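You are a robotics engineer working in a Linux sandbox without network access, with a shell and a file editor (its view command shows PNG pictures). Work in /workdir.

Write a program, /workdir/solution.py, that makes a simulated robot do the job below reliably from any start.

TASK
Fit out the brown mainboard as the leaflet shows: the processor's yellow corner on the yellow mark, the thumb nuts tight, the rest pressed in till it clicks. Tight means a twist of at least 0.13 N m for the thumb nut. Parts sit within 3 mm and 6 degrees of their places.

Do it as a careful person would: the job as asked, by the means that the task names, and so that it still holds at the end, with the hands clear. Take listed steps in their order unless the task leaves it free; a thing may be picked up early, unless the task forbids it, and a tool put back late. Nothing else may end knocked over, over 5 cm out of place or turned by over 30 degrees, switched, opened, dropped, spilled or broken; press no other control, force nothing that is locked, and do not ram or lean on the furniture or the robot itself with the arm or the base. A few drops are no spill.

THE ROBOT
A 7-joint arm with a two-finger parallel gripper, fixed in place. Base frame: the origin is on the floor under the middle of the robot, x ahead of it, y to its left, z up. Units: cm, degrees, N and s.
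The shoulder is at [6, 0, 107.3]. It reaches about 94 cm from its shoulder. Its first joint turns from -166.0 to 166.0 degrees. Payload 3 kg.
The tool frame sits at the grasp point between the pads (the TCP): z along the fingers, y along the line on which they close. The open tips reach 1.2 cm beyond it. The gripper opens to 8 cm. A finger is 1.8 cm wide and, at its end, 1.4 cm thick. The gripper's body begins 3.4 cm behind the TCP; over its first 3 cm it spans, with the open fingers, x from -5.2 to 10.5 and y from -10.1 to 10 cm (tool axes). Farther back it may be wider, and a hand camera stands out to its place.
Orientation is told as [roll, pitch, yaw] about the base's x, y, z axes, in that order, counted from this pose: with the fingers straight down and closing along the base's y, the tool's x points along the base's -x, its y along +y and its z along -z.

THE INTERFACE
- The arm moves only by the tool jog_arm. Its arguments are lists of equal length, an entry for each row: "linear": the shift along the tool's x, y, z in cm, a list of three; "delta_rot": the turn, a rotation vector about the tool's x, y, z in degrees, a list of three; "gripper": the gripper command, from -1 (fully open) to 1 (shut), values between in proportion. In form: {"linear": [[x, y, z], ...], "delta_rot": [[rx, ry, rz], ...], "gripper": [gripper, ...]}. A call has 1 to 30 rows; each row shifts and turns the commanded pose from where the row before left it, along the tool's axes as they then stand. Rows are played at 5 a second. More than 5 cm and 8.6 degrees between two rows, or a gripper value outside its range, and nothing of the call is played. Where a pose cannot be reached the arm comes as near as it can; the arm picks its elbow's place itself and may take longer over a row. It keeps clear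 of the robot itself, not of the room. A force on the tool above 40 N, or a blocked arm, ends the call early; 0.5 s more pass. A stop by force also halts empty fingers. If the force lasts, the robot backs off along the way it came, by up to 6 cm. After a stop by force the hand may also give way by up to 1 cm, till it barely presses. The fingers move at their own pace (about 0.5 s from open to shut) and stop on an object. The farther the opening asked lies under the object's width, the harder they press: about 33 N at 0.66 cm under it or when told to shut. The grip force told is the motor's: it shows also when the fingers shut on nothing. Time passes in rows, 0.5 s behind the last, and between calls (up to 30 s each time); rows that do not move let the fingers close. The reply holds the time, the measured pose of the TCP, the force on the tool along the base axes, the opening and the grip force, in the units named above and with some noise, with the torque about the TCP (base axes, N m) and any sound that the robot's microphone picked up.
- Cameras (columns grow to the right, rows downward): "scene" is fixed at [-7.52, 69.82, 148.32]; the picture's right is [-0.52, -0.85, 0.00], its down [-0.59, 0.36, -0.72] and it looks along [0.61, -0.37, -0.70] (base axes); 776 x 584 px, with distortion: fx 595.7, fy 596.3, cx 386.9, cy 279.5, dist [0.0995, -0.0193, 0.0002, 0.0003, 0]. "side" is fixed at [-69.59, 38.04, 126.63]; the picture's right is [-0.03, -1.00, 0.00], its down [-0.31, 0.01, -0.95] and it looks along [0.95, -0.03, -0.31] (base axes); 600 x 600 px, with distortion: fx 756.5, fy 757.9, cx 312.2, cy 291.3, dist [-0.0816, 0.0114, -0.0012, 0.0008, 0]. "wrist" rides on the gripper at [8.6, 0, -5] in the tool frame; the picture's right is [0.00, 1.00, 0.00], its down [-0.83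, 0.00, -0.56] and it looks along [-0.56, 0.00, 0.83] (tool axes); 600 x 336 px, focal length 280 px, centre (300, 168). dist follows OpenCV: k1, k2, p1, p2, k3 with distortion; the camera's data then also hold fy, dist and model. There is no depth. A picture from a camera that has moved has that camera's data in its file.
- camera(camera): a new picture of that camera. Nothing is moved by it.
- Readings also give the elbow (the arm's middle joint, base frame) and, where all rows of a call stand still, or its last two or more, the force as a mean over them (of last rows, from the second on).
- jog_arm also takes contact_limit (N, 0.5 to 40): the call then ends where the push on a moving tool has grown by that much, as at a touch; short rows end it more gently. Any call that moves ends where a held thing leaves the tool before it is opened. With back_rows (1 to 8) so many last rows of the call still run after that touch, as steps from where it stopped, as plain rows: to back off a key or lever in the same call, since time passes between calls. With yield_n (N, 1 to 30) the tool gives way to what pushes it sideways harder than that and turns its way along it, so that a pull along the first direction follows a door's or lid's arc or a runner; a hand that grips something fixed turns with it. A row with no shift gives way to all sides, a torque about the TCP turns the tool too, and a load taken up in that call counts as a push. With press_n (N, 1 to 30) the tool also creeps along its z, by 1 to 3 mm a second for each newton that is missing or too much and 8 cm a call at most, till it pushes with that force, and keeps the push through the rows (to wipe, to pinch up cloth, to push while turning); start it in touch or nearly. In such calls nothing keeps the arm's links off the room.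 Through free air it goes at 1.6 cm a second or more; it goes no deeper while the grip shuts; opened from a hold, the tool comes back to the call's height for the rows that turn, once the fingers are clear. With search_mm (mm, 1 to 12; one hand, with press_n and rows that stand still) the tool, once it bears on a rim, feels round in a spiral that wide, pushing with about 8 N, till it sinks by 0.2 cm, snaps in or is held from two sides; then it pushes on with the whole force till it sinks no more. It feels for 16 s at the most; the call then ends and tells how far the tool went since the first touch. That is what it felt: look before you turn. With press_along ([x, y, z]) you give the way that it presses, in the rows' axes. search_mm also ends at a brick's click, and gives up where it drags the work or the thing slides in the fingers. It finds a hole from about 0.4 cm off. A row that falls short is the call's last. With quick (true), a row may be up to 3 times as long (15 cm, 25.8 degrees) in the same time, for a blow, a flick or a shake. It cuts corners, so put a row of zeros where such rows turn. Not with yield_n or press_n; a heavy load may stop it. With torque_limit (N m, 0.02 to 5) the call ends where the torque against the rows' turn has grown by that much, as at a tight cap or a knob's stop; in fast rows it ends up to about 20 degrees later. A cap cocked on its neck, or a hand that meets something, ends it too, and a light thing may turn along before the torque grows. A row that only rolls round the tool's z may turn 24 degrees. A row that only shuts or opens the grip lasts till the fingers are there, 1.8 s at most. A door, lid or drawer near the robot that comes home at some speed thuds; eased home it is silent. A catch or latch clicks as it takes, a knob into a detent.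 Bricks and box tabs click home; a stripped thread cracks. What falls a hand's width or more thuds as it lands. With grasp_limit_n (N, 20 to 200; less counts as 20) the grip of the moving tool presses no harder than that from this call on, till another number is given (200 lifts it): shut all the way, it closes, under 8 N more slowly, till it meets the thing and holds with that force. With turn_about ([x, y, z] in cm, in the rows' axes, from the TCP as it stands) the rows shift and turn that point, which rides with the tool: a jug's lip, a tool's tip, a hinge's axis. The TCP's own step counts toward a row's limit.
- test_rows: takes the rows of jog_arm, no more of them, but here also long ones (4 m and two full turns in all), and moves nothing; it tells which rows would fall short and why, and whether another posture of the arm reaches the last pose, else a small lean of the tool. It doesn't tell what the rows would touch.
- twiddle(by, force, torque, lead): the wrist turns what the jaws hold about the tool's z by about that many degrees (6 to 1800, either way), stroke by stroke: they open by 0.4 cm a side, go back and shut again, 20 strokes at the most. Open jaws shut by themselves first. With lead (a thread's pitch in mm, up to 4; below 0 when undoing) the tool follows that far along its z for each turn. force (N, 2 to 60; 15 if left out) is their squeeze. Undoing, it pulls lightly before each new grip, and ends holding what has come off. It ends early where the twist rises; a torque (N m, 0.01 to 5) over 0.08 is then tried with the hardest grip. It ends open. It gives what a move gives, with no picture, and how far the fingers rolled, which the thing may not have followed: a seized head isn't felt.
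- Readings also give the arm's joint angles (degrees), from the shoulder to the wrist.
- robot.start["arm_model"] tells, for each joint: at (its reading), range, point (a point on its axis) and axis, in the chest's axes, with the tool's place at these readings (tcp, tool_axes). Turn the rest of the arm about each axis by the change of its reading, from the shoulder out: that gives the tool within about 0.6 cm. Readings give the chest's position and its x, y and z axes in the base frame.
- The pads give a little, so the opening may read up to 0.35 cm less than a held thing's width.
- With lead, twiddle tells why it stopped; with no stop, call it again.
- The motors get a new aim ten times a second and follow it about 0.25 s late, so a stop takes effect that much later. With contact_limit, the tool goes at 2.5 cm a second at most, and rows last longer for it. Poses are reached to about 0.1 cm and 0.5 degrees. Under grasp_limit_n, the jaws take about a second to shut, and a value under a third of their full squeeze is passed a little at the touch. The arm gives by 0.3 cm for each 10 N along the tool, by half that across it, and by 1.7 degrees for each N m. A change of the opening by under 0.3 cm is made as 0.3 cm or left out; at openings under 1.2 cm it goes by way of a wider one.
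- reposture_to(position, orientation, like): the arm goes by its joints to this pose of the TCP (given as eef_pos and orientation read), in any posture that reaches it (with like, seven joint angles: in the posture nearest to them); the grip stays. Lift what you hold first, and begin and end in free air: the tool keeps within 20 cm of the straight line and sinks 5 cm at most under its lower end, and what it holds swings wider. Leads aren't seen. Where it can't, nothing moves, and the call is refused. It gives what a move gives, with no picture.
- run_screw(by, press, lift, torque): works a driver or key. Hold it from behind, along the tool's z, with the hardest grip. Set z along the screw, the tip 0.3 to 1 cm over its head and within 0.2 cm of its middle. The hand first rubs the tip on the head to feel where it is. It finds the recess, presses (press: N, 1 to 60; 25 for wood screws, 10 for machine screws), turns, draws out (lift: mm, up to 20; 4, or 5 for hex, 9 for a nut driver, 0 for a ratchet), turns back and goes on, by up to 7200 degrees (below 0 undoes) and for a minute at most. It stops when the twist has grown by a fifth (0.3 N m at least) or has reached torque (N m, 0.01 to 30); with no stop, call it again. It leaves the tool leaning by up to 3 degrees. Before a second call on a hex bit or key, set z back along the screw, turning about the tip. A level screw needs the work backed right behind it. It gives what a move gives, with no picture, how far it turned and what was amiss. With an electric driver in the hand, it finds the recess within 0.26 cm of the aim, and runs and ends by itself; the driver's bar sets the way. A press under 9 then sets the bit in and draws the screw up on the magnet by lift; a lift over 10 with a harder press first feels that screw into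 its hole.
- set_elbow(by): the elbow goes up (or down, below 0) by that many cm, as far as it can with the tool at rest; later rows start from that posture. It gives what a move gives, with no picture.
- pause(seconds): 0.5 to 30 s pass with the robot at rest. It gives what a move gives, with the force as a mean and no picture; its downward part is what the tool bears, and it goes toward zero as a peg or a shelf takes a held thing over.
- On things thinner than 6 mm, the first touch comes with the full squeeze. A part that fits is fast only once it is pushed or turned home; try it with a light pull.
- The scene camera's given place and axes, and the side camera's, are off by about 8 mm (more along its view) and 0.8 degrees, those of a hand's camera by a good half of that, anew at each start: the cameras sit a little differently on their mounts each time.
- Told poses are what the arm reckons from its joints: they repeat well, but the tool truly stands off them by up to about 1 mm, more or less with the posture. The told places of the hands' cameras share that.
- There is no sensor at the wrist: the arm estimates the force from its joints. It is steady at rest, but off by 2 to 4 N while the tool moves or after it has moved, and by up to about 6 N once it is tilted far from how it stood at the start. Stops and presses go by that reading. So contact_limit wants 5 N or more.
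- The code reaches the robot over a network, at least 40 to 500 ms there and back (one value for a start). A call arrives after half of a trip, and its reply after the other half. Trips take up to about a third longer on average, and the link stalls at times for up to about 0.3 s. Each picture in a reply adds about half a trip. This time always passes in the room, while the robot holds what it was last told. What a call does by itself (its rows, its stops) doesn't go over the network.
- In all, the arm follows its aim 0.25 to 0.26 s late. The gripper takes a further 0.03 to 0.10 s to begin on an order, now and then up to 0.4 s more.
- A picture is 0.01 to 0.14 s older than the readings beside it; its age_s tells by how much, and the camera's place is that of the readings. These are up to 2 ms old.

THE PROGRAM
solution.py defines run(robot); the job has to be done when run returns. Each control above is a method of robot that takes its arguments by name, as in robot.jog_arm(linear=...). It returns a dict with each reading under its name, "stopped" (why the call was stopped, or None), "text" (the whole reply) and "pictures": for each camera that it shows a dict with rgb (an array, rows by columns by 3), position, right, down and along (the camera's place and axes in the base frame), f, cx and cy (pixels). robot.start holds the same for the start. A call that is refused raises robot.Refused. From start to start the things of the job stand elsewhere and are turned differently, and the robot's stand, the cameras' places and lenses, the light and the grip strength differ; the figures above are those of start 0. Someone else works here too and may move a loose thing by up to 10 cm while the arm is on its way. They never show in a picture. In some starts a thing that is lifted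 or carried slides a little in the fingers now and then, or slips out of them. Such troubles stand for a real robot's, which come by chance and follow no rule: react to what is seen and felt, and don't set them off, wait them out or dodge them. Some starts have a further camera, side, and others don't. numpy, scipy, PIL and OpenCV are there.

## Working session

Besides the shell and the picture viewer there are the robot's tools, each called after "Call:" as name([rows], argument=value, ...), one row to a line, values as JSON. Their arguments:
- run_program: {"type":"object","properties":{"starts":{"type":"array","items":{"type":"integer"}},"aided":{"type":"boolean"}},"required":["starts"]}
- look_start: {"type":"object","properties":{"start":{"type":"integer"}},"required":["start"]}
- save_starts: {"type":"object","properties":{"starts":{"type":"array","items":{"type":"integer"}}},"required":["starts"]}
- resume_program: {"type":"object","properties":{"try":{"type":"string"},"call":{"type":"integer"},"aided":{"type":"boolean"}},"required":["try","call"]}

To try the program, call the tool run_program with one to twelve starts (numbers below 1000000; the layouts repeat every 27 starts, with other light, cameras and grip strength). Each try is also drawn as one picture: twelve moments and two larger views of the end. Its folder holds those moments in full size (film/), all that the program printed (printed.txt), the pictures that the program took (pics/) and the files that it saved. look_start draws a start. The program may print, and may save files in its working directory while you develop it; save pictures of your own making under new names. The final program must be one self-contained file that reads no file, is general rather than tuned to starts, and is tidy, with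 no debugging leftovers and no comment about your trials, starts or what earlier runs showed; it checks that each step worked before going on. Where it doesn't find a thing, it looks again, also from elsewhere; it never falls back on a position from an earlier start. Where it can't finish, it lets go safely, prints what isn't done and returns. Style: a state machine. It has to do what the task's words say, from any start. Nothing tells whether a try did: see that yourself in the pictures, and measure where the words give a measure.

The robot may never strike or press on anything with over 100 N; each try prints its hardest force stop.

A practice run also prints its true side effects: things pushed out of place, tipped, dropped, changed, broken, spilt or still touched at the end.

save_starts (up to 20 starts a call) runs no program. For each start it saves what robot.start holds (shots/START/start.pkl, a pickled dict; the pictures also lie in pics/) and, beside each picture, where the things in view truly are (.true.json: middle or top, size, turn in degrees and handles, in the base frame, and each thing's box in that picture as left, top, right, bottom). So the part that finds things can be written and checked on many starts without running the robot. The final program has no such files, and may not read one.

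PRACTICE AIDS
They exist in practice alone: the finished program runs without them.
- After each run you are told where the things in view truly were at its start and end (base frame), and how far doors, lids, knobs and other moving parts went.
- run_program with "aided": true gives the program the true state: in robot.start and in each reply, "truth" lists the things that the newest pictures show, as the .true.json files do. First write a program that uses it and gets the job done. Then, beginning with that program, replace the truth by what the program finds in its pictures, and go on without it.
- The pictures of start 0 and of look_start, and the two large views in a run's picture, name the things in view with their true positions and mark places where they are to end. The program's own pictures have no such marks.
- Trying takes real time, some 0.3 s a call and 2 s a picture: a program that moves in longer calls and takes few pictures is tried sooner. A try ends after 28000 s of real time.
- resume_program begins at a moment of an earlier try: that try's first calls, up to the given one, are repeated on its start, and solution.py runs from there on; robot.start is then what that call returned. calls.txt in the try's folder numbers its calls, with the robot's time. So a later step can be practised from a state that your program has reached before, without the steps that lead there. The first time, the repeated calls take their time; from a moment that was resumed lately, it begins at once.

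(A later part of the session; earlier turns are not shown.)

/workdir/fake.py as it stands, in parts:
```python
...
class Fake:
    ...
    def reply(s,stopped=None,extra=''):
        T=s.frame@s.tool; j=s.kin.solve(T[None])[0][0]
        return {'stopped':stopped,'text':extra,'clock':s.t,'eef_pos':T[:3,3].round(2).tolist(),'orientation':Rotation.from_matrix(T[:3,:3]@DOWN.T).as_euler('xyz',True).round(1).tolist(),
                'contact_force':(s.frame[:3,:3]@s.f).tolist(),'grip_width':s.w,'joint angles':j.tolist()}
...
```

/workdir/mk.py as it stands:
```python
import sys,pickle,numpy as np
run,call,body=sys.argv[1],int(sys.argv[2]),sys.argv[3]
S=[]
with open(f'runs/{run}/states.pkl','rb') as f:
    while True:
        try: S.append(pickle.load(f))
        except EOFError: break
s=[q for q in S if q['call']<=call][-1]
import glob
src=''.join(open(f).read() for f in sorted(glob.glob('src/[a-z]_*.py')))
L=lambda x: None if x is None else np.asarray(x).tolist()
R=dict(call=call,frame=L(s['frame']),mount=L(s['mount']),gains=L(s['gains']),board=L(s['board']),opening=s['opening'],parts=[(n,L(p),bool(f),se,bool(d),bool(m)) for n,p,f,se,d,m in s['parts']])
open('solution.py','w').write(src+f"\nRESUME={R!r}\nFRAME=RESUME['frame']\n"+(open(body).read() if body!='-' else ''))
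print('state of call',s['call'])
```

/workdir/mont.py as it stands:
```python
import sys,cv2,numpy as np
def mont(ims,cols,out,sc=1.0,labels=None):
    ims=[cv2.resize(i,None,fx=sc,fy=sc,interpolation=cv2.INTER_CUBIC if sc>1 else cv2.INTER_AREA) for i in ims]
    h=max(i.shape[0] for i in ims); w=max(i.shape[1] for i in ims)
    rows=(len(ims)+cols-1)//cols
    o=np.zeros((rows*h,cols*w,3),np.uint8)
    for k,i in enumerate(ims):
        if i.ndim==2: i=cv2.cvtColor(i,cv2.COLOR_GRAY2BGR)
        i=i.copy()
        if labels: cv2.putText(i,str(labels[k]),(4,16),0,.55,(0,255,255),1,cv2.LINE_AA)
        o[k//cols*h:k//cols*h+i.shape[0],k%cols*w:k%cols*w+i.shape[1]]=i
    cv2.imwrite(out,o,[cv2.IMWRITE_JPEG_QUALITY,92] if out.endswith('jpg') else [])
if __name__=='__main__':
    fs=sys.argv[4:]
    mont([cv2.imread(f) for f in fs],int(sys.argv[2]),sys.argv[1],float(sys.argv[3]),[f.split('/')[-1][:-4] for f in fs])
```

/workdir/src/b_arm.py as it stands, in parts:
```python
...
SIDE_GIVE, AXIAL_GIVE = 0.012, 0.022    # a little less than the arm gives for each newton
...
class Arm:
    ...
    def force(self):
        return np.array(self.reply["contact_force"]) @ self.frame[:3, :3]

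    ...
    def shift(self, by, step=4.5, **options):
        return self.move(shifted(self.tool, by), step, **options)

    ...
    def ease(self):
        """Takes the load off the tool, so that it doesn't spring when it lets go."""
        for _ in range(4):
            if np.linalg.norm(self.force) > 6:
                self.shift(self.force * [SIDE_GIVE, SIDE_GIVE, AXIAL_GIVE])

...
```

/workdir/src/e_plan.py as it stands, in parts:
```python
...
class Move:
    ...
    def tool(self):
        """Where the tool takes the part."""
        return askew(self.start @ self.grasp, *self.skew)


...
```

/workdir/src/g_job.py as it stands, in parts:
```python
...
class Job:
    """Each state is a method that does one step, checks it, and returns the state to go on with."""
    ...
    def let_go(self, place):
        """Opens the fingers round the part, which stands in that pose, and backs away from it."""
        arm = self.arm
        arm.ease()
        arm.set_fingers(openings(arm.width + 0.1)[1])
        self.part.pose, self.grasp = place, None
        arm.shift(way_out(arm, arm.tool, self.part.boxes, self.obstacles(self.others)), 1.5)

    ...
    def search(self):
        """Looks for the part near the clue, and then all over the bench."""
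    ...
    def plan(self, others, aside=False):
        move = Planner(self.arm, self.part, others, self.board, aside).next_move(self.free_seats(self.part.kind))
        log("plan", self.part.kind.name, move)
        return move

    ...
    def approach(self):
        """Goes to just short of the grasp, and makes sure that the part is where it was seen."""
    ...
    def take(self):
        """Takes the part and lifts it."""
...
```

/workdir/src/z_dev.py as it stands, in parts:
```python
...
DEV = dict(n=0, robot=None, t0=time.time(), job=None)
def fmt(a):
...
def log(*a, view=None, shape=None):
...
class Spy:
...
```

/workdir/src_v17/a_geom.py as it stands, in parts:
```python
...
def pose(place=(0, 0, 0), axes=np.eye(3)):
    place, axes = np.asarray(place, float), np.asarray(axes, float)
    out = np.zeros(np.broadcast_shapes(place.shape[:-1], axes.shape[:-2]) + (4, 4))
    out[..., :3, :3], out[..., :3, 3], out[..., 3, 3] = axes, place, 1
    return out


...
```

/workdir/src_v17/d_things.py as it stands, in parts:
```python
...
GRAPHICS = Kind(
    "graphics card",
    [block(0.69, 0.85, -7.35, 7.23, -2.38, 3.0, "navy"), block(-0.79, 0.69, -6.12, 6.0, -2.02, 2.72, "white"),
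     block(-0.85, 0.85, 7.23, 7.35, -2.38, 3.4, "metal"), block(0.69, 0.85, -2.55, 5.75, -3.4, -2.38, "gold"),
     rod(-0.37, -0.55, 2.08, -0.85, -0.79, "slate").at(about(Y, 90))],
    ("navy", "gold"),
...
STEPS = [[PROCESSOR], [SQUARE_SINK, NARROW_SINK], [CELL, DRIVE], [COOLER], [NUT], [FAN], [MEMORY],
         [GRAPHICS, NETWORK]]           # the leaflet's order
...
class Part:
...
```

```bash
cd /workdir; cat seq.sh ex.sh; for s in 54 55 70 71 74 77 78 79 58 62 63 64; do echo "--- $s"; grep -E "!!|missed|travel failed|REFUSED|NONE" runs/034_start$s/log.txt | cut -c1-130 | head -8; done
```

```text
#!/bin/sh
# compact state sequence of a log
grep " == " $1 | awk '{n=$5 $6; if(n!=p) printf "\n%s %s %s:", $1,$2,n; p=n; printf " %s",$4} END {print ""}' | sed 's/ approach take carry insert release/ OK/; s/ choose//g'
#!/bin/sh
# ex.sh run from to : log lines of calls from..to
awk -v a=$2 -v b=$3 '$1>=a && $1<=b' runs/$1/log.txt | grep -v " == \(choose\|take \|insert\|release\)" | sed 's/  */ /g; s/\[ /[/g; s/ \]/]/g' | cut -c1-${4:-190}
--- 54
34 t106  !! stopped in row 10: the held thing left the tool; the commanded pose is now the measured one
72 t194  missed [0.02 0.01 0.03]r[-0.2 -0.   0.1] [-0.78 -1.2   0.5 ]
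282 t628  !! stopped: the twist at the wrist rose to the torque asked for
293 t648  !! stopped in row 10: the held thing left the tool; the commanded pose is now the measured one
293 t648  travel failed False stopped in row 10: the held thing left the tool; the commanded pose is now the measured one [ 8.89 -
339 t788  !! stopped: the twist at the wrist rose to the torque asked for
350 t808  !! stopped in row 8: the held thing left the tool; the commanded pose is now the measured one
350 t808  travel failed False stopped in row 8: the held thing left the tool; the commanded pose is now the measured one [8.9  6.1
--- 55
73 t179  plan narrow heat sink NONE
216 t498  !! stopped: the twist at the wrist rose to the torque asked for
255 t619  !! stopped: the twist at the wrist rose to the torque asked for
292 t736  !! stopped: the twist at the wrist rose to the torque asked for
330 t858  !! stopped: the twist at the wrist rose to the torque asked for
--- 70
200 t413  !! stopped: the twist at the wrist rose to the torque asked for
237 t521  !! stopped: the twist at the wrist rose to the torque asked for
275 t633  !! stopped: the twist at the wrist rose to the torque asked for
313 t745  !! stopped: the twist at the wrist rose to the torque asked for
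--- 71
187 t399  missed [-0.03 -0.    0.  ]r[ 0.2 -0.1  0.4] [1.13 0.85 0.5 ]
205 t452  missed [ 0.01 -0.01  0.01]r[-0.3  0.  -0.1] [ 0.7   2.12 -0.5 ]
223 t499  missed [ 0.09 -0.03  0.04]r[-0.  -0.  -0.1] [ 0.   -1.27 -0.6 ]
243 t554  missed [ 0.05 -0.02  0.02]r[ 0.1 -0.1  0.1] [ 1.34 -0.07  1.2 ]
--- 74
71 t174  !! stopped in row 2: the force on the tool passed its limit at 40 N (the readings are from after the stop); the commanded
73 t176  !! stopped in row 2: the force on the tool passed its limit at 40 N (the readings are from after the stop); the commanded
76 t180  !! stopped in row 2: the force on the tool passed its limit at 40 N (the readings are from after the stop); the commanded
78 t183  !! stopped in row 2: the force on the tool passed its limit at 40 N (the readings are from after the stop); the commanded
155 t328  !! stopped in row 5: the held thing left the tool; the commanded pose is now the measured one
187 t399  !! stopped in row 2: the force on the tool passed its limit at 40 N (the readings are from after the stop); the commande
241 t558  !! stopped: the twist at the wrist rose to the torque asked for
278 t681  !! stopped: the twist at the wrist rose to the torque asked for
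--- 77
195 t422  !! stopped: the twist at the wrist rose to the torque asked for
237 t554  !! stopped: the twist at the wrist rose to the torque asked for
274 t668  !! stopped: the twist at the wrist rose to the torque asked for
310 t779  !! stopped: the twist at the wrist rose to the torque asked for
--- 78
93 t185  plan coin cell NONE
97 t193  plan coin cell NONE
123 t236  plan coin cell NONE
199 t369  !! stopped in row 10: the held thing left the tool; the commanded pose is now the measured one
199 t369  travel failed False stopped in row 10: the held thing left the tool; the commanded pose is now the measured one [1.13 6.
244 t499  !! stopped: the twist at the wrist rose to the torque asked for
281 t611  !! stopped: the twist at the wrist rose to the torque asked for
318 t721  !! stopped: the twist at the wrist rose to the torque asked for
--- 79
35 t104  missed [ 0.03  0.02 -0.02]r[ 0.2 -0.1 -0.2] [-2.12 -0.43 -1.  ]
54 t147  missed [-0.01 -0.03 -0.02]r[-0.2 -0.2  0. ] [-1.63 -0.22  2.1 ]
95 t223  !! stopped in row 4: the held thing left the tool; the commanded pose is now the measured one
95 t223  travel failed False stopped in row 4: the held thing left the tool; the commanded pose is now the measured one [-8.8  -7.
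261 t558  !! stopped: the twist at the wrist rose to the torque asked for
298 t671  !! stopped: the twist at the wrist rose to the torque asked for
335 t784  !! stopped: the twist at the wrist rose to the torque asked for
371 t895  !! stopped: the twist at the wrist rose to the torque asked for
--- 58
42 t111  !! stopped in row 4: the force on the tool passed its limit at 40 N (the readings are from after the stop); the commanded
67 t150  !! stopped in row 2: the force on the tool passed its limit at 40 N (the readings are from after the stop); the commanded
206 t435  !! stopped: the twist at the wrist rose to the torque asked for
243 t547  !! stopped: the twist at the wrist rose to the torque asked for
280 t658  !! stopped: the twist at the wrist rose to the torque asked for
318 t769  !! stopped: the twist at the wrist rose to the torque asked for
--- 62
44 t112  !! stopped in row 2: the force on the tool passed its limit at 40 N (the readings are from after the stop); the commanded
191 t390  !! stopped: the twist at the wrist rose to the torque asked for
228 t499  !! stopped: the twist at the wrist rose to the torque asked for
266 t610  !! stopped: the twist at the wrist rose to the torque asked for
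303 t718  !! stopped: the twist at the wrist rose to the torque asked for
--- 63
194 t394  !! stopped: the twist at the wrist rose to the torque asked for
232 t504  !! stopped: the twist at the wrist rose to the torque asked for
270 t616  !! stopped: the twist at the wrist rose to the torque asked for
306 t723  !! stopped: the twist at the wrist rose to the torque asked for
--- 64
34 t108  !! stopped in row 10: the held thing left the tool; the commanded pose is now the measured one
62 t167  !! stopped in row 2: the held thing left the tool; the commanded pose is now the measured one
217 t503  !! stopped: the twist at the wrist rose to the torque asked for
254 t622  !! stopped: the twist at the wrist rose to the torque asked for
291 t744  !! stopped: the twist at the wrist rose to the torque asked for
330 t864  !! stopped: the twist at the wrist rose to the torque asked for
```

```bash
cd /workdir && grep -n "coin cell" runs/034_start71/log.txt | head -3; awk '/plan coin cell/{f=1} f' runs/034_start71/log.txt | grep -v "==" | cut -c1-190 | head -24
```

```text
20:27 t60 #15 sight [sup 0.76 col 0.72 m 1.65 flat  at [-22.9 -10.1  -0.6] up [0. 0. 1.]] coin cell
102:129 t286  plan coin cell cost 6.5 skew (0, 0) w 0.3 at [ 0.79  0.   -1.47] lean 52 yaw -89 -> seat [-4.4 -7.8  1. ] lean 7 yaw -90
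103:129 t286  == approach coin cell
129 t286  plan coin cell cost 6.5 skew (0, 0) w 0.3 at [ 0.79  0.   -1.47] lean 52 yaw -89 -> seat [-4.4 -7.8  1. ] lean 7 yaw -90
132 t302 #32 hover [sup 0.84 col 0.45 m 1.27 flat  at [-22.9 -10.4  -0.6] up [0. 0. 1.]] d [ 0.04 -0.31  0.  ]r[-0.   0.  -0.6]
132 t302  hover2 [sup 0.78 col 0.74 m 1.70 flat  at [-22.9 -10.1  -0.6] up [0. 0. 1.]] d [-0.01 -0.01  0.01]r[ 0.  -0.  -0.8]
137 t311  shut 0.26 0.32 [ 2.25  4.11 -1.9 ] [ 0.    0.18 -0.05]r[-0.4 -0.1 -0.5]
138 t314  lifted [-0.02 -0.17  0.05]r[0.3 0.1 0.2] [ 1.27  0.71 -4.8 ] 0.24
140 t317 #33 in hand [sup 0.99 n 19 at [-4.67 -7.8   2.14]] d [-0.3   0.01 -1.33]r[-0.   8.9  0. ] 1 0.00 0.24
142 t319 #34 in hand [sup 0.91 n 15 at [-3.79 -7.78  3.34]] d [ 0.62  0.04 -0.1 ]r[0.1 0.  0. ] 1 0.57 0.24
144 t321 #35 in hand [sup 0.95 n 11 at [-3.8  -7.77  3.31]] d [ 0.58  0.01 -0.12]r[0. 0. 0.] 1 0.57 0.24
146 t323 #36 in hand [sup 1.00 n 6 at [-3.94 -7.76  3.35]] d [ 0.46  0.02 -0.12]r[ 0.1 -9.  -0.1] 1 0.42 0.24
146 t323 #37 board [sup 0.84 n 548 at [ 0.09  0.05 -0.05]] d [ 0.09  0.05 -0.05]r[ 0. -0.  0.] 0.84 0.84
151 t331  lowered [ 0.   -0.02  0.3 ]r[-0.2 -0.1  0.1] [ 1.84 -2.12  0.7 ] False
164 t346  pushed [-0.18 -0.27  1.44]r[-0.7 -0.1  0.2] [-1.11 -2.54 28.1 ] False
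170 t352 #38 board [sup 0.86 n 590 at [ 0.09  0.02 -0.03]] d [ 0.09  0.02 -0.03]r[ 0. -0. -0.] 0.86 0.88
170 t352 #39 sits [sup 0.87 n 38 at [-4.36 -7.82  0.99]] d [-0.04 -0.03 -0.03]r[ 1.1 -0.   1.2]
176 t364 #40 sight [sup 0.55 col 0.73 m 1.43 flat  at [-22.9  -9.9  -0.6] up [ 0. -0.  1.]] coin cell
180 t373 #41 sight [sup 0.52 col 0.79 m 1.56 flat  at [-22.9 -10.1  -0.6] up [-0. -0.  1.]] coin cell
180 t373  plan coin cell cost 6.6 skew (0, 0) w 0.3 at [ 0.79  0.   -1.47] lean 53 yaw -89 -> seat [-4.4 -7.8  1. ] lean 7 yaw -90
182 t389 #42 hover [sup 0.90 col 0.46 m 1.33 flat  at [-22.9 -10.1  -0.6] up [-0.  0.  1.]] d [ 0.   -0.02 -0.  ]r[ 0.  -0.  -0.9]
182 t389  hover2 [sup 0.68 col 0.80 m 1.74 flat  at [-22.9 -10.1  -0.7] up [-0. -0.  1.]] d [-0.   -0.02 -0.02]r[ 0.  -0.  -0.9]
186 t398  shut 0.00 0.32 [1.34 0.36 0.6 ] [-0.03 -0.    0.  ]r[ 0.2 -0.1  0.4]
187 t399  missed [-0.03 -0.    0.  ]r[ 0.2 -0.1  0.4] [1.13 0.85 0.5 ]
194 t414 #43 sight [sup 0.65 col 0.75 m 1.61 flat  at [-23.  -10.   -0.6] up [-0. -0.  1.]] coin cell
198 t423 #44 sight [sup 0.66 col 0.78 m 1.72 flat  at [-23.  -10.   -0.6] up [ 0. -0.  1.]] coin cell
198 t423  plan coin cell cost 9.2 skew (-5, 0) w 0.3 at [-0.66  0.   -1.63] lean 30 yaw -94 -> seat [-4.4 -7.8  1. ] lean 30 yaw -90
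```

```bash
cd /workdir && sh ex.sh 034_start71 137 178 170 | grep "==" ; grep -E "^(14[6-9]|15[0-9]|16[0-9]) " runs/034_start71/replies.txt | sed 's/joint angles.*//' | cut -c1-330; rm -f view/m.jpg; python mont.py view/m.jpg 4 0.9 runs/034_start71/o03[2-9].jpg runs/034_start71/o04[0-3].jpg
```

```text
137 t311 == lift coin cell
138 t314 == carry coin cell
140 t317 == carry coin cell
142 t319 == carry coin cell
144 t321 == carry coin cell
170 t352 == press coin cell
170 t352 == search coin cell
146 camera {'camera': 'wrist'} taken
147 jog_arm {'linear': 2, 'gripper': 2, 'delta_rot': 2, 'contact_limit': 7.0} clock: 324.8 | eef_pos: [47.49, 23.51, 80.98] | orientation: [0.2, 7.4, -44.3] | contact_force: [0.4, -2.2, -1.5] | wrist_torque: [0.15, -0.02, 0.0] | grip_width: 0.24 | finger_force: 26.2 | 
148 jog_arm {'linear': 2, 'gripper': 2, 'delta_rot': 2, 'contact_limit': 7.0} clock: 325.9 | eef_pos: [47.58, 23.52, 80.52] | orientation: [0.2, 7.4, -44.8] | contact_force: [-0.6, -0.9, 0.1] | wrist_torque: [0.12, 0.0, 0.13] | grip_width: 0.24 | finger_force: 25.9 | 
149 jog_arm {'linear': 2, 'gripper': 2, 'delta_rot': 2, 'contact_limit': 7.0} clock: 327.1 | eef_pos: [47.47, 23.49, 80.31] | orientation: [0.6, 7.2, -44.7] | contact_force: [0.3, 0.1, 0.7] | wrist_torque: [0.04, -0.16, 0.02] | grip_width: 0.24 | finger_force: 26.2 | 
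150 jog_arm {'linear': 3, 'gripper': 3, 'delta_rot': 3, 'contact_limit': 7.0} clock: 328.4 | eef_pos: [47.57, 23.52, 79.94] | orientation: [0.2, 7.4, -44.3] | contact_force: [-0.3, -0.5, 0.2] | wrist_torque: [0.02, -0.09, 0.06] | grip_width: 0.24 | finger_force: 25.5 | 
151 jog_arm {'linear': 7, 'gripper': 7, 'delta_rot': 7, 'contact_limit': 7.0} clock: 330.6 | eef_pos: [47.5, 23.48, 78.93] | orientation: [0.6, 7.3, -44.7] | contact_force: [-0.2, -2.8, 0.7] | wrist_torque: [0.17, -0.02, 0.06] | grip_width: 0.24 | finger_force: 26.1 | 
152 jog_arm {'linear': 2, 'gripper': 2, 'delta_rot': 2} clock: 331.8 | eef_pos: [47.5, 23.47, 78.83] | orientation: [0.6, 7.3, -44.7] | contact_force: [0.0, -2.5, 0.8] | wrist_torque: [0.16, -0.09, 0.15] | grip_width: 0.24 | finger_force: 26.9 | 
153 jog_arm {'linear': 2, 'gripper': 2, 'delta_rot': 2} clock: 332.9 | eef_pos: [47.54, 23.37, 78.68] | orientation: [0.6, 7.3, -44.8] | contact_force: [0.6, -1.4, 1.2] | wrist_torque: [0.03, 0.11, -0.01] | grip_width: 0.24 | finger_force: 25.9 | 
154 jog_arm {'linear': 2, 'gripper': 2, 'delta_rot': 2} clock: 334.0 | eef_pos: [47.54, 23.35, 78.58] | orientation: [0.6, 7.3, -44.7] | contact_force: [0.7, -1.9, 1.5] | wrist_torque: [0.02, 0.04, 0.05] | grip_width: 0.24 | finger_force: 25.8 | 
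155 jog_arm {'linear': 2, 'gripper': 2, 'delta_rot': 2} clock: 335.1 | eef_pos: [47.53, 23.36, 78.47] | orientation: [0.6, 7.3, -44.7] | contact_force: [1.0, -1.8, 2.3] | wrist_torque: [-0.02, 0.06, 0.15] | grip_width: 0.24 | finger_force: 25.8 | 
156 jog_arm {'linear': 2, 'gripper': 2, 'delta_rot': 2} clock: 336.3 | eef_pos: [47.53, 23.36, 78.44] | orientation: [0.6, 7.2, -44.8] | contact_force: [0.9, -1.7, 3.0] | wrist_torque: [-0.03, 0.02, 0.11] | grip_width: 0.24 | finger_force: 25.5 | 
157 jog_arm {'linear': 2, 'gripper': 2, 'delta_rot': 2} clock: 337.6 | eef_pos: [47.54, 23.36, 78.42] | orientation: [0.5, 7.2, -44.8] | contact_force: [-1.8, -2.6, 12.3] | wrist_torque: [-0.04, 0.06, 0.16] | grip_width: 0.26 | finger_force: 26.5 | 
158 jog_arm {'linear': 2, 'gripper': 2, 'delta_rot': 2} clock: 338.7 | eef_pos: [47.52, 23.25, 78.32] | orientation: [0.8, 7.6, -44.8] | contact_force: [-0.4, -1.1, 7.2] | wrist_torque: [-0.06, -0.01, 0.15] | grip_width: 0.26 | finger_force: 25.6 | 
159 jog_arm {'linear': 2, 'gripper': 2, 'delta_rot': 2} clock: 339.8 | eef_pos: [47.54, 23.28, 78.16] | orientation: [0.7, 7.5, -44.7] | contact_force: [-1.3, -0.6, 11.7] | wrist_torque: [-0.08, 0.13, 0.09] | grip_width: 0.26 | finger_force: 26.3 | 
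160 jog_arm {'linear': 2, 'gripper': 2, 'delta_rot': 2} clock: 341.0 | eef_pos: [47.49, 23.21, 78.01] | orientation: [0.7, 7.5, -44.8] | contact_force: [-2.5, -1.5, 14.2] | wrist_torque: [-0.12, 0.0, -0.04] | grip_width: 0.26 | finger_force: 26.1 | 
161 jog_arm {'linear': 2, 'gripper': 2, 'delta_rot': 2} clock: 342.1 | eef_pos: [47.47, 23.17, 77.83] | orientation: [0.7, 7.5, -44.8] | contact_force: [-3.6, -1.9, 16.5] | wrist_torque: [-0.05, 0.02, -0.04] | grip_width: 0.26 | finger_force: 25.9 | 
162 jog_arm {'linear': 2, 'gripper': 2, 'delta_rot': 2} clock: 343.3 | eef_pos: [47.46, 23.17, 77.81] | orientation: [0.7, 7.4, -44.8] | contact_force: [-5.1, -5.0, 24.1] | wrist_torque: [-0.18, -0.06, -0.02] | grip_width: 0.26 | finger_force: 25.6 | 
163 jog_arm {'linear': 2, 'gripper': 2, 'delta_rot': 2} clock: 344.4 | eef_pos: [47.45, 23.16, 77.8] | orientation: [0.9, 7.3, -44.7] | contact_force: [-4.4, -1.8, 26.2] | wrist_torque: [-0.11, -0.08, -0.03] | grip_width: 0.26 | finger_force: 25.7 | 
164 jog_arm {'linear': 2, 'gripper': 2, 'delta_rot': 2} clock: 345.5 | eef_pos: [47.44, 23.16, 77.79] | orientation: [1.1, 7.3, -44.7] | contact_force: [-2.6, -1.0, 28.1] | wrist_torque: [-0.08, -0.14, -0.02] | grip_width: 0.26 | finger_force: 25.9 | 
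165 jog_arm {'linear': 2, 'gripper': 2, 'delta_rot': 2} clock: 346.6 | eef_pos: [47.39, 23.14, 77.82] | orientation: [1.0, 7.5, -44.7] | contact_force: [1.4, 0.4, 13.1] | wrist_torque: [0.0, -0.1, 0.08] | grip_width: 0.26 | finger_force: 26.4 | 
166 jog_arm {'linear': 2, 'gripper': 2, 'delta_rot': 2} clock: 347.8 | eef_pos: [47.32, 23.07, 77.82] | orientation: [0.7, 7.7, -44.8] | contact_force: [-1.2, -0.3, 5.9] | wrist_torque: [0.05, 0.04, 0.15] | grip_width: 0.26 | finger_force: 25.8 | 
167 jog_arm {'linear': 2, 'gripper': 2, 'delta_rot': 2} clock: 348.9 | eef_pos: [47.22, 23.09, 77.84] | orientation: [0.7, 7.6, -44.8] | contact_force: [0.1, -1.4, 2.3] | wrist_torque: [-0.08, -0.09, 0.22] | grip_width: 0.26 | finger_force: 25.8 | 
168 jog_arm {'linear': 2, 'gripper': 2, 'delta_rot': 2} clock: 350.3 | eef_pos: [47.21, 23.11, 77.84] | orientation: [0.7, 7.7, -44.8] | contact_force: [0.1, 0.0, -0.5] | mean force: [-0.01, -0.14, -0.16] | wrist_torque: [0.05, -0.1, 0.15] | grip_width: 1.26 | finger_force: 0.1 | 
169 jog_arm {'linear': 4, 'gripper': 4, 'delta_rot': 4} clock: 351.8 | eef_pos: [47.62, 22.67, 81.78] | orientation: [0.7, 7.6, -44.8] | contact_force: [0.8, -0.8, -1.1] | wrist_torque: [-0.09, 0.01, -0.13] | grip_width: 1.26 | finger_force: 0.2 | 
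```

View /workdir/view/m.jpg

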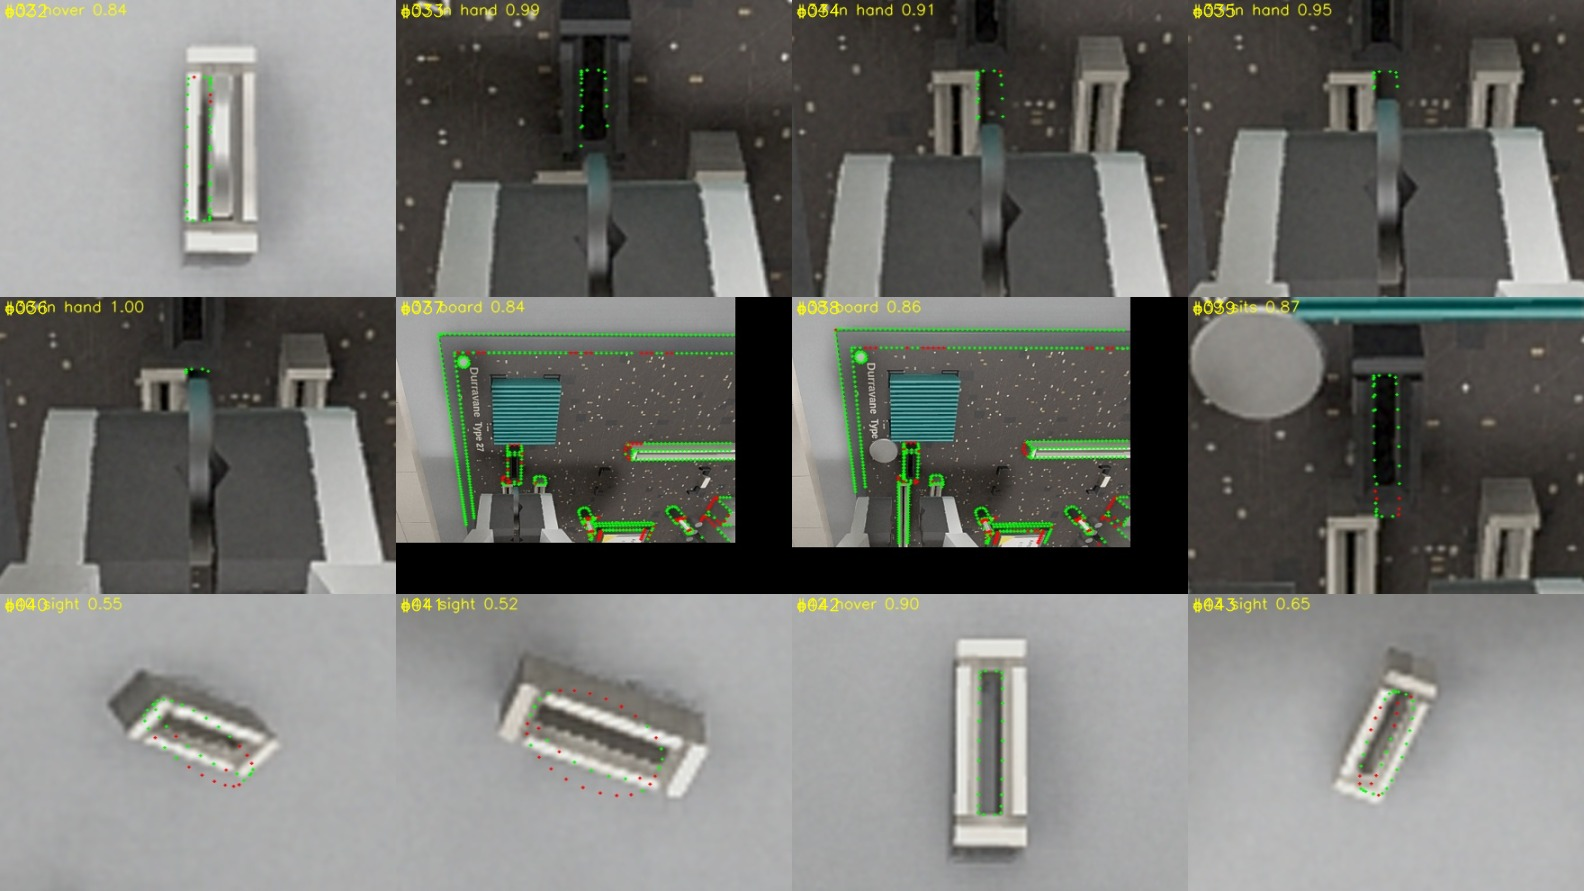

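```bash
cd /workdir && python - <<'E'
import glob,re,collections
C=collections.Counter()
for f in sorted(glob.glob('runs/01[0-7]_*/log.txt')+glob.glob('runs/034_*/log.txt')):
    cur='';st=''
    L=open(f).read().split('\n')
    for i,l in enumerate(L):
        m=re.match(r'(\d+) t\d+ +== (\w+) (.*)',l)
        if m: st,cur=m[2],m[3]
        if 'left the tool' in l and '!!' in l:
            nxt=next((x for x in L[i:] if ' sight ' in x and 'UNSURE' not in x),'')
            print(f[5:17],l.split()[0],st,cur,'| row',re.search(r'row (\d+)',l)[1],'|',re.sub(r' +',' ',nxt)[-75:]); C[cur]+=1
print(C)
E
```

```text
015_start0/l 41 release processor | row 2 |  0.87 col 0.91 m 2.08 flat at [11. 2.2 1. ] up [0. 0. 1.]] narrow heat sink
016_start34/ 51 release processor | row 2 | col 0.40 m 1.92 flat at [-39.9 -4.1 -0.9] up [ 0. -0. 1.]] square heat sink
016_start34/ 59 take square heat sink | row 4 | col 0.40 m 1.92 flat at [-39.9 -4.1 -0.9] up [ 0. -0. 1.]] square heat sink
016_start34/ 368 take memory stick | row 5 | up 0.98 col 0.56 m 2.20 flat at [29. 9.3 0.1] up [-0. -0. 1.]] memory stick
016_start39/ 294 carry orange fan | row 8 | up 0.93 col 0.34 m 1.96 flat at [21.7 0.9 -0.9] up [ 0. -0. 1.]] orange fan
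016_start42/ 43 release processor | row 2 | sup 0.86 col 0.68 m 1.80 flat at [24.5 -5.1 -0.7] up [-1. 0. 0.]] thumb nut
016_start42/ 259 carry thumb nut | row 6 | sup 0.86 col 0.68 m 1.80 flat at [24.5 -5.1 -0.7] up [-1. 0. 0.]] thumb nut
016_start51/ 181 take finned cooler | row 5 | 71 col 0.64 m 1.95 FREE at [-30.4 7.7 -1.1] up [ 1. 0.1 -0. ]] network card
017_start35/ 35 carry processor | row 3 | up 0.81 col 0.56 m 1.99 flat at [17.8 -9.6 -0.6] up [ 0. -0. 1.]] processor
017_start38/ 200 carry thumb nut | row 10 |  [sup 0.93 col 0.79 m 1.95 flat at [18.6 -3.4 0.3] up [0. 0. 1.]] thumb nut
017_start47/ 64 release processor | row 2 | l 0.79 m 2.16 FREE at [-37.7 -12.3 -0.6] up [-0.1 0. 1. ]] narrow heat sink
017_start47/ 436 carry memory stick | row 15 | p 0.87 col 0.57 m 2.07 flat at [29.1 9.3 0.4] up [ 0. -0. 1.]] memory stick
017_start47/ 456 carry memory stick | row 12 |  0.76 col 0.74 m 1.91 FREE at [ 8.6 -7.2 1. ] up [ 0. 1. -0.]] memory stick
017_start50/ 394 carry graphics card | row 3 | 0.86 col 0.63 m 2.01 FREE at [-18.8 -5. 2.2] up [0. 0.1 1. ]] graphics card
017_start72/ 43 release processor | row 2 | 0.82 col 0.83 m 1.89 FREE at [42.8 -2.7 -1.5] up [-0.4 -0.7 0.6]] thumb nut
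034_start54/ 34 lift processor | row 10 |  [sup 0.78 col 0.57 m 2.11 flat at [18. -9.5 -0.6] up [0. 0. 1.]] processor
034_start54/ 293 carry thumb nut | row 10 | [sup 0.90 col 0.75 m 1.89 flat at [19.6 -4.9 0.3] up [-0. 0. 1.]] thumb nut
034_start54/ 350 carry thumb nut | row 8 | sup 0.83 col 0.85 m 1.71 FREE at [13.4 1.6 0.3] up [0.4 0.1 0.9]] thumb nut
034_start64/ 34 lift processor | row 10 | sup 0.78 col 0.58 m 2.12 flat at [18. -9.5 -0.6] up [-0. -0. 1.]] processor
034_start64/ 62 release processor | row 2 | 
034_start74/ 155 lift blue drive | row 5 | up 0.94 col 0.60 m 2.32 flat at [-37.5 1.7 -1. ] up [-0. 0. 1.]] blue drive
034_start74/ 492 carry network card | row 10 | 69 col 0.44 m 1.82 FREE at [-19.2 -8.9 -0.3] up [-1. 0. -0.2]] network card
034_start78/ 199 carry thumb nut | row 10 | [sup 0.92 col 0.78 m 1.93 flat at [17.8 4.5 0.3] up [ 0. -0. 1.]] thumb nut
034_start78/ 599 carry network card | row 21 | 73 col 0.40 m 1.84 FREE at [-14.2 8.1 -0. ] up [-0.9 -0. 0.3]] network card
034_start79/ 95 carry square heat sink | row 4 | 88 col 0.88 m 2.18 flat at [-29.8 1.7 -0.9] up [0. 0. 1.]] square heat sink
Counter({'processor': 9, 'thumb nut': 5, 'memory stick': 3, 'square heat sink': 2, 'network card': 2, 'orange fan': 1, 'finned cooler': 1, 'graphics card': 1, 'blue drive': 1})
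```

```bash
cd /workdir && awk '/plan graphics/{f=1} f' runs/034_start77/log.txt | grep -v "==" | cut -c1-190 | head -16; for r in 018 019 020 021; do echo $r; cat runs/${r}_start50/printed.txt | cut -c1-200 | head -14; done
```

```text
384 t896  plan graphics card cost 1.2 skew (0, 0) w 1.6 at [0.02 3.08 0.26] lean 1 yaw 178 -> seat [-6.3  3.2  3.4] lean 0 yaw 0
386 t901 #76 hover [sup 0.77 col 0.57 m 1.74 flat  at [-19.3  -2.7   1.9] up [ 0. -0.  1.]] d [ 0.07 -0.03  0.03]r[ 0.1 -0.   0.3]
386 t901  hover2 [sup 0.82 col 0.79 m 2.47 flat  at [-19.3  -2.6   1.8] up [ 0. -0.  1.]] d [ 0.03  0.   -0.05]r[0.3 0.4 0.2]
390 t912  shut 1.67 1.65 [-1.41 -0.29  2.5 ] [-0.04 -0.   -0.04]r[ 0.2  0.1 -0. ]
393 t917  lifted [-0.05  0.04  2.37]r[ 0.  -0.2 -0.1] [-1.06 -2.9   2.8 ] 1.65
401 t931 #77 sight [sup 0.84 col 0.62 m 2.36 flat  at [-19.4  -2.7   2. ] up [ 0. -0.  1.]] graphics card
405 t942 #78 sight [sup 0.84 col 0.61 m 2.43 flat  at [-19.4  -2.7   2. ] up [ 0. -0.  1.]] graphics card
405 t942  plan graphics card cost 1.3 skew (0, 0) w 1.6 at [0.02 3.08 0.86] lean 1 yaw -1 -> seat [-6.3  3.2  3.4] lean 0 yaw -180
407 t952 #79 hover [sup 0.74 col 0.44 m 1.61 flat  at [-19.3  -2.7   2. ] up [ 0. -0.  1.]] d [0.03 0.01 0.02]r[-0.1  0.2 -0.2]
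407 t952  hover2 [sup 0.78 col 0.60 m 2.37 flat  at [-19.4  -2.7   2. ] up [ 0. -0.  1.]] d [ 0.01  0.03 -0.01]r[-0.   0.1 -0.1]
411 t964  shut 1.67 1.65 [ 1.06 -1.77  0.3 ] [-0.01 -0.02 -0.02]r[-0.1 -0.2  0. ]
414 t970  lifted [ 0.05 -0.06  2.39]r[ 0.1  0.  -0.2] [-0.63 -2.76  0.4 ] 1.67
018
[-19.38  -5.71   2.07]
[0, 0, 0.2] -> [-19.38  -5.7    2.08] F [-1.2   0.64 -4.2 ] T [-0.04  0.02  0.13] 1.66 None
[0, 0, 0.2] -> [-19.42  -5.69   2.12] F [-1.84  3.11 -9.5 ] T [-0.16 -0.04  0.04] 1.66 None
[0, 0, 0.2] -> [-19.42  -5.65   2.13] F [ -3.4    2.83 -11.8 ] T [-0.29 -0.05  0.05] 1.66 None
[0, 0, 0.2] -> [-19.4   -5.63   2.2 ] F [ -4.03   4.88 -16.1 ] T [-0.28 -0.05  0.06] 1.66 None
[0, 0, -0.6] -> [-19.39  -5.64   2.19] F [-2.19  2.9  -4.3 ] T [-0.13 -0.06  0.03] 1.66 None
[0, -0.3, 0] -> [-19.4   -5.66   2.17] F [-3.67  9.33 -6.  ] T [-0.01 -0.08  0.04] 1.66 None
[0, -0.3, 0] -> [-19.41  -5.68   2.14] F [-3.31 16.9  -8.41] T [ 0.11 -0.11  0.08] 1.66 None
[0, -0.3, 0] -> [-19.41  -5.71   2.11] F [ -4.3   22.84 -10.41] T [ 0.19 -0.13  0.08] 1.66 None
[0, -0.3, 0] -> [-19.35  -6.04   2.09] F [ -2.11  24.04 -11.21] T [0.12 0.23 0.24] 1.66 None
[0, -0.3, 0] -> [-19.28  -6.38   2.09] F [ -1.68  23.05 -12.91] T [0.12 0.09 0.14] 1.66 None
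[0, -0.3, 0] -> [-19.25  -6.7    2.11] F [ -0.69  22.62 -13.01] T [0.1  0.13 0.31] 1.66 None
[0, -0.3, 0] -> [-19.16  -6.99   2.11] F [  0.93  20.29 -11.21] T [0.13 0.11 0.43] 1.66 None
[0, -0.3, 0] -> [-19.11  -7.24   2.1 ] F [  0.87  24.46 -10.01] T [ 0.1  -0.01  0.51] 1.66 None
019
3 -> [-19.37, -5.7, 2.1] [-0.3  1.7  0. ] F [-3.4  1.6 -6. ] T [-0.21, -0.59, 0.18] 1.68 None
6 -> [-19.37, -5.68, 2.19] [ 0.1  5.7 -0.1] F [-10.6   6.2 -10.3] T [-0.21, -0.95, -0.06] 1.78 None
10 -> [-19.33, -5.65, 2.25] [ 0.1 10.2  0. ] F [-18.9   6.4 -13.1] T [-0.12, -1.04, -0.04] 1.96 None
14 -> [-19.27, -5.66, 2.22] [-0.1 14.2  0.2] F [-30.3   9.7  -8.6] T [-0.1, -0.89, -0.07] 2.1 None
18 -> [-19.08, -5.83, 2.14] [ 0.1 16.3  0.2] F [-3.5 -0.4  0.7] T [-0.01, -0.67, -0.16] 2.18 stopped in row 2: the force on the tool passed its limit at 
22 -> [-19.03, -5.84, 2.01] [-0.1 21.8  0.6] F [-16.8  -0.4   2.1] T [-0.02, -1.03, -0.11] 2.42 None
26 -> [-19.01, -5.8, 2.15] [ 0.9 22.6  0.8] F [-2.5  0.9  1.4] T [-0.02, -0.88, -0.15] 2.48 stopped in row 2: the force on the tool passed its limit at 
30 -> [-18.92, -5.72, 2.39] [ 1.1 23.9  0.5] F [-3.5 -4.2  4.6] T [0.1, -1.13, -0.14] 2.52 stopped in row 2: the force on the tool passed its limit at 
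35 -> [-18.92, -5.72, 2.39] [ 1.1 23.9  0.5] F [-3.5 -4.2  4.6] T [0.1, -1.13, -0.14] 2.52 refused: row 1 steps farther than a row can; nothing moved
30 -> [-18.87, -5.67, 2.52] [ 0.8 24.8  1.1] F [-0.6 -0.1 -3.6] T [-0.02, -1.0, -0.45] 2.6 stopped in row 2: the force on the tool passed its limit at 
22 -> [-18.88, -5.69, 2.46] [ 0.6 23.   0.6] F [-12.3  -3.8  14.4] T [0.4, -0.67, -0.12] 2.48 None
14 -> [-18.88, -5.69, 2.46] [ 0.6 23.   0.6] F [-12.3  -3.8  14.4] T [0.4, -0.67, -0.12] 2.48 refused: row 1 steps farther than a row can; nothing moved
7 -> [-18.88, -5.69, 2.46] [ 0.6 23.   0.6] F [-12.3  -3.8  14.4] T [0.4, -0.67, -0.12] 2.48 refused: row 1 steps farther than a row can; nothing moved
0 -> [-18.88, -5.69, 2.46] [ 0.6 23.   0.6] F [-12.3  -3.8  14.4] T [0.4, -0.67, -0.12] 2.48 refused: row 1 steps farther than a row can; nothing moved
020
-3 [-19.39, -5.7, 2.07] [-0.  -1.8  0.1] F [ 2.8 -1.3 -2.6] 1.68 None
-6 [-19.46, -5.66, 2.17] [-0.3 -6.1 -0.3] F [ 5.   0.6 -9.8] 1.8 None
-10 [-19.49, -5.63, 2.22] [-0.2 -9.6 -0.1] F [ 10.7   2.  -10.5] 1.92 None
-15 [-19.54, -5.61, 2.17] [  0.1 -15.4  -0.2] F [ 20.1   5.5 -11.7] 2.14 None
-20 [-19.52, -5.6, 2.11] [  0.1 -17.8  -0.4] F [ 1.  -3.1  2.4] 2.26 stopped in row 2: th
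-25 [-19.62, -5.6, 1.96] [ -0.2 -24.7  -0.5] F [19.7  3.4 -5.5] 2.56 None
-12 [-19.55, -5.6, 2.24] [ -0.1 -13.4  -0.2] F [27.4  6.8 -5.9] 2.08 None
0 [-19.47, -5.59, 2.45] [-0.  -0.6 -0.2] F [27.9  6.7 -5.1] 1.66 None
-4 [-19.49, -5.59, 2.42] [ 0.3 -0.5 -2.7] F [33.3  8.5 -1.8] 1.72 None
-8 [-19.44, -5.57, 2.37] [ 0.1 -0.1 -4.8] F [3.5 1.1 0.2] 1.8 stopped in row 2: th
-13 [-19.47, -5.44, 2.34] [  0.4  -0.6 -12.7] F [23.5  2.6  1.5] 2.06 None
-18 [-19.44, -5.39, 2.3] [  0.2  -0.5 -15.8] F [ 5.6 -1.1  1.1] 2.2 stopped in row 2: th
-24 [-19.46, -5.31, 2.24] [ -0.1  -0.7 -22.2] F [ 6.1 -1.   0.6] 2.48 stopped in row 3: th
-30 [-19.47, -5.2, 2.24] [ -0.2  -0.7 -25.9] F [ 5.  -1.9  1.3] 2.68 stopped in row 3: th
021
up [-19.38, -5.7, 2.09] F [-1.9  2.3 -5.9] 1.66 None
up [-19.42, -5.67, 2.14] F [ -5.    3.3 -14.1] 1.66 None
up [-19.42, -5.64, 2.18] F [ -5.6   5.4 -18. ] 1.66 None
up [-19.39, -5.6, 2.31] F [ -6.2  10.9 -24.1] 1.66 None
down [-19.4, -5.59, 2.32] F [ -5.2   8.1 -17.7] 1.66 None
down [-19.39, -5.6, 2.32] F [ -4.2   5.2 -10.6] 1.66 None
down [-19.4, -5.62, 2.3] F [-3.4  2.1 -3.7] 1.66 None
down [-19.39, -5.64, 2.26] F [-2.3 -0.7  3.5] 1.66 None
down [-19.44, -5.67, 2.22] F [ 1.1 -7.  11.6] 1.66 None
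down [-19.44, -5.7, 2.17] F [ 2.1 -9.3 15.9] 1.66 None
down [-19.4, -5.73, 2.07] F [  3.  -11.7  23.1] 1.66 None
2.839473998773253 1.5609835883993104
rock [-19.4, -5.72, 2.01] F [ 0.5  0.2 14.4] 1.66 None
rock [-19.41, -5.74, 1.96] F [-0.8  4.8  8.7] 1.68 None
```

```bash
cd /workdir && cat > x5.py <<'E'

def run(robot):
    DEV['robot']=Spy(robot); DEV['job']=j=Job(DEV['robot']); arm=j.arm
    R=RESUME; K={k.name:k for st in STEPS for k in st}; A=lambda x:None if x is None else np.array(x)
    arm.frame,arm.mount,arm.gains,j.board=A(R['frame']),A(R['mount']),A(R['gains']),A(R['board'])
    j.parts=[Part(K[n],A(p),flat=f,seat=s,done=d,moved_aside=m) for n,p,f,s,d,m in R['parts']]
    p=j.part=next(p for p in j.parts if p.kind is GRAPHICS)
    j.move=m=j.plan(j.others)
    j.approach(); j.take(); t0=arm.tool
    def show(tag): print(tag,fmt(pose((arm.tool-t0)[:3,3],arm.tool[:3,:3]@t0[:3,:3].T)),arm.force.round(),arm.reply['wrist_torque'],arm.width,round(arm.reply['clock']))
    for want in (15,20,24,27):
        for _ in range(12):
            if -arm.force[2]>want or (arm.tool-t0)[2,3]>2: break
            arm.shift(np.r_[SIDE_GIVE*arm.force[:2],0.12])
        show('pulled')
        for _ in range(2):
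            arm.call('pause',seconds=30); show('  paused')
    arm.ease(); show('eased')
    j.let_go(m.start)
E
python mk.py 034_start77 384 x5.py
```

```text
state of call 384
```

Call:
resume_program(try="034_start77", call=384)

```text
start 77: the program ran to its end; ended at 1174 s after 36 calls; force stops 1, the hardest at 40 N; side effects: none; picture: runs/035_start77/film.png
truly, at the start (base frame, cm): processor middle [56.6, 19.1, 74.4], turned -45.0 degrees; finned cooler middle [65.8, 23.3, 75.0], turned -45.0 degrees; thumb nut middle [72.0, 36.9, 75.3], turned -41.0 degrees; thumb nut middle [64.1, 4.4, 75.3], turned 83.0 degrees; thumb nut middle [57.0, 11.0, 75.3], turned -65.0 degrees; thumb nut middle [78.4, 5.9, 73.6], turned 78.0 degrees; orange fan middle [68.7, 12.7, 74.1], turned -126.0 degrees; memory stick middle [77.6, 24.6, 75.2], turned -45.0 degrees; memory stick middle [80.5, 27.4, 75.2], turned -45.0 degrees; graphics card middle [35.0, 50.4, 76.9], turned 134.0 degrees; network card middle [26.8, 55.1, 74.1], turned -178.0 degrees; blue drive middle [30.5, 62.9, 74.0], turned 148.0 degrees; square heat sink middle [20.7, 59.3, 74.1], turned -158.0 degrees; narrow heat sink middle [19.0, 50.0, 74.4], turned 172.0 degrees; coin cell middle [27.2, 47.7, 74.4], turned -45.0 degrees; brown mainboard middle [50.6, 38.5, 75.7], turned -45.0 degrees
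truly, at the end (base frame, cm): processor middle [55.5, 36.4, 75.5], turned -45.0 degrees; finned cooler middle [55.5, 36.5, 77.3], turned -46.0 degrees; thumb nut middle [55.5, 30.9, 78.1], turned -87.0 degrees; thumb nut middle [55.6, 41.9, 78.1], turned 100.0 degrees; thumb nut middle [61.1, 36.4, 78.1], turned -20.0 degrees; thumb nut middle [50.0, 36.4, 78.1], turned 64.0 degrees; orange fan middle [55.5, 36.5, 79.0], turned -136.0 degrees; memory stick middle [47.5, 29.6, 76.8], turned -45.0 degrees; memory stick middle [49.3, 31.4, 76.8], turned -46.0 degrees; graphics card middle [37.0, 48.0, 74.2], turned 11.0 degrees; network card middle [26.8, 55.1, 74.1], turned -178.0 degrees; blue drive middle [50.9, 42.2, 75.6], turned -46.0 degrees; square heat sink middle [39.2, 39.6, 75.7], turned 135.0 degrees; narrow heat sink middle [59.8, 32.1, 76.0], turned 134.0 degrees; coin cell middle [41.8, 36.1, 76.1], turned -46.0 degrees; brown mainboard middle [50.5, 38.4, 75.7], turned -45.0 degrees
pulled [-0.04  0.08  0.16]r[-0.8  0.1 -0.1] [  1.   2. -17.] [-0.04, 0.27, -0.07] 1.65 915
  paused [-0.02  0.16  0.43]r[-0.6  0.2 -0.1] [  2.   2. -10.] [0.07, 0.24, -0.08] 1.65 946
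  paused [-0.02  0.16  0.53]r[-0.4  0.2 -0.2] [ 2.  1. -8.] [0.11, 0.21, -0.11] 1.65 976
pulled [-0.01  0.33  0.81]r[-0.9  0.2 -0.2] [  0.   5. -22.] [0.05, 0.29, -0.12] 1.65 984
  paused [-0.01  0.39  1.08]r[-0.7  0.4 -0.2] [  1.   4. -15.] [0.18, 0.36, -0.15] 1.65 1014
  paused [0.05 0.39 1.23]r[-0.5  0.6 -0.3] [  2.   3. -11.] [0.31, 0.4, -0.14] 1.67 1045
pulled [0.06 0.44 1.3 ]r[-0.9  0.6 -0.2] [  0.  -2. -28.] [0.31, 0.43, -0.14] 1.67 1052
  paused [0.2  0.76 2.  ]r[-0.1  1.2  0.3] [-1.  0. -2.] [-0.02, 0.04, -0.02] 1.67 1078
  paused [0.25 0.67 1.91]r[-0.3  1.2  0.3] [-1.  1. -1.] [0.02, 0.02, 0.04] 1.67 1109
pulled [0.27 0.67 2.02]r[-0.3  1.2  0.3] [-0.  1. -2.] [0.01, 0.07, -0.02] 1.67 1110
  paused [0.25 0.67 2.01]r[-0.3  1.2  0.3] [-0.  0. -2.] [0.04, 0.08, -0.04] 1.65 1140
  paused [0.26 0.67 2.01]r[-0.3  1.2  0.3] [-0.  1. -2.] [0.02, 0.05, -0.03] 1.65 1171
eased [0.26 0.67 2.01]r[-0.3  1.2  0.3] [-0.  1. -2.] [0.02, 0.05, -0.03] 1.65 1171
```

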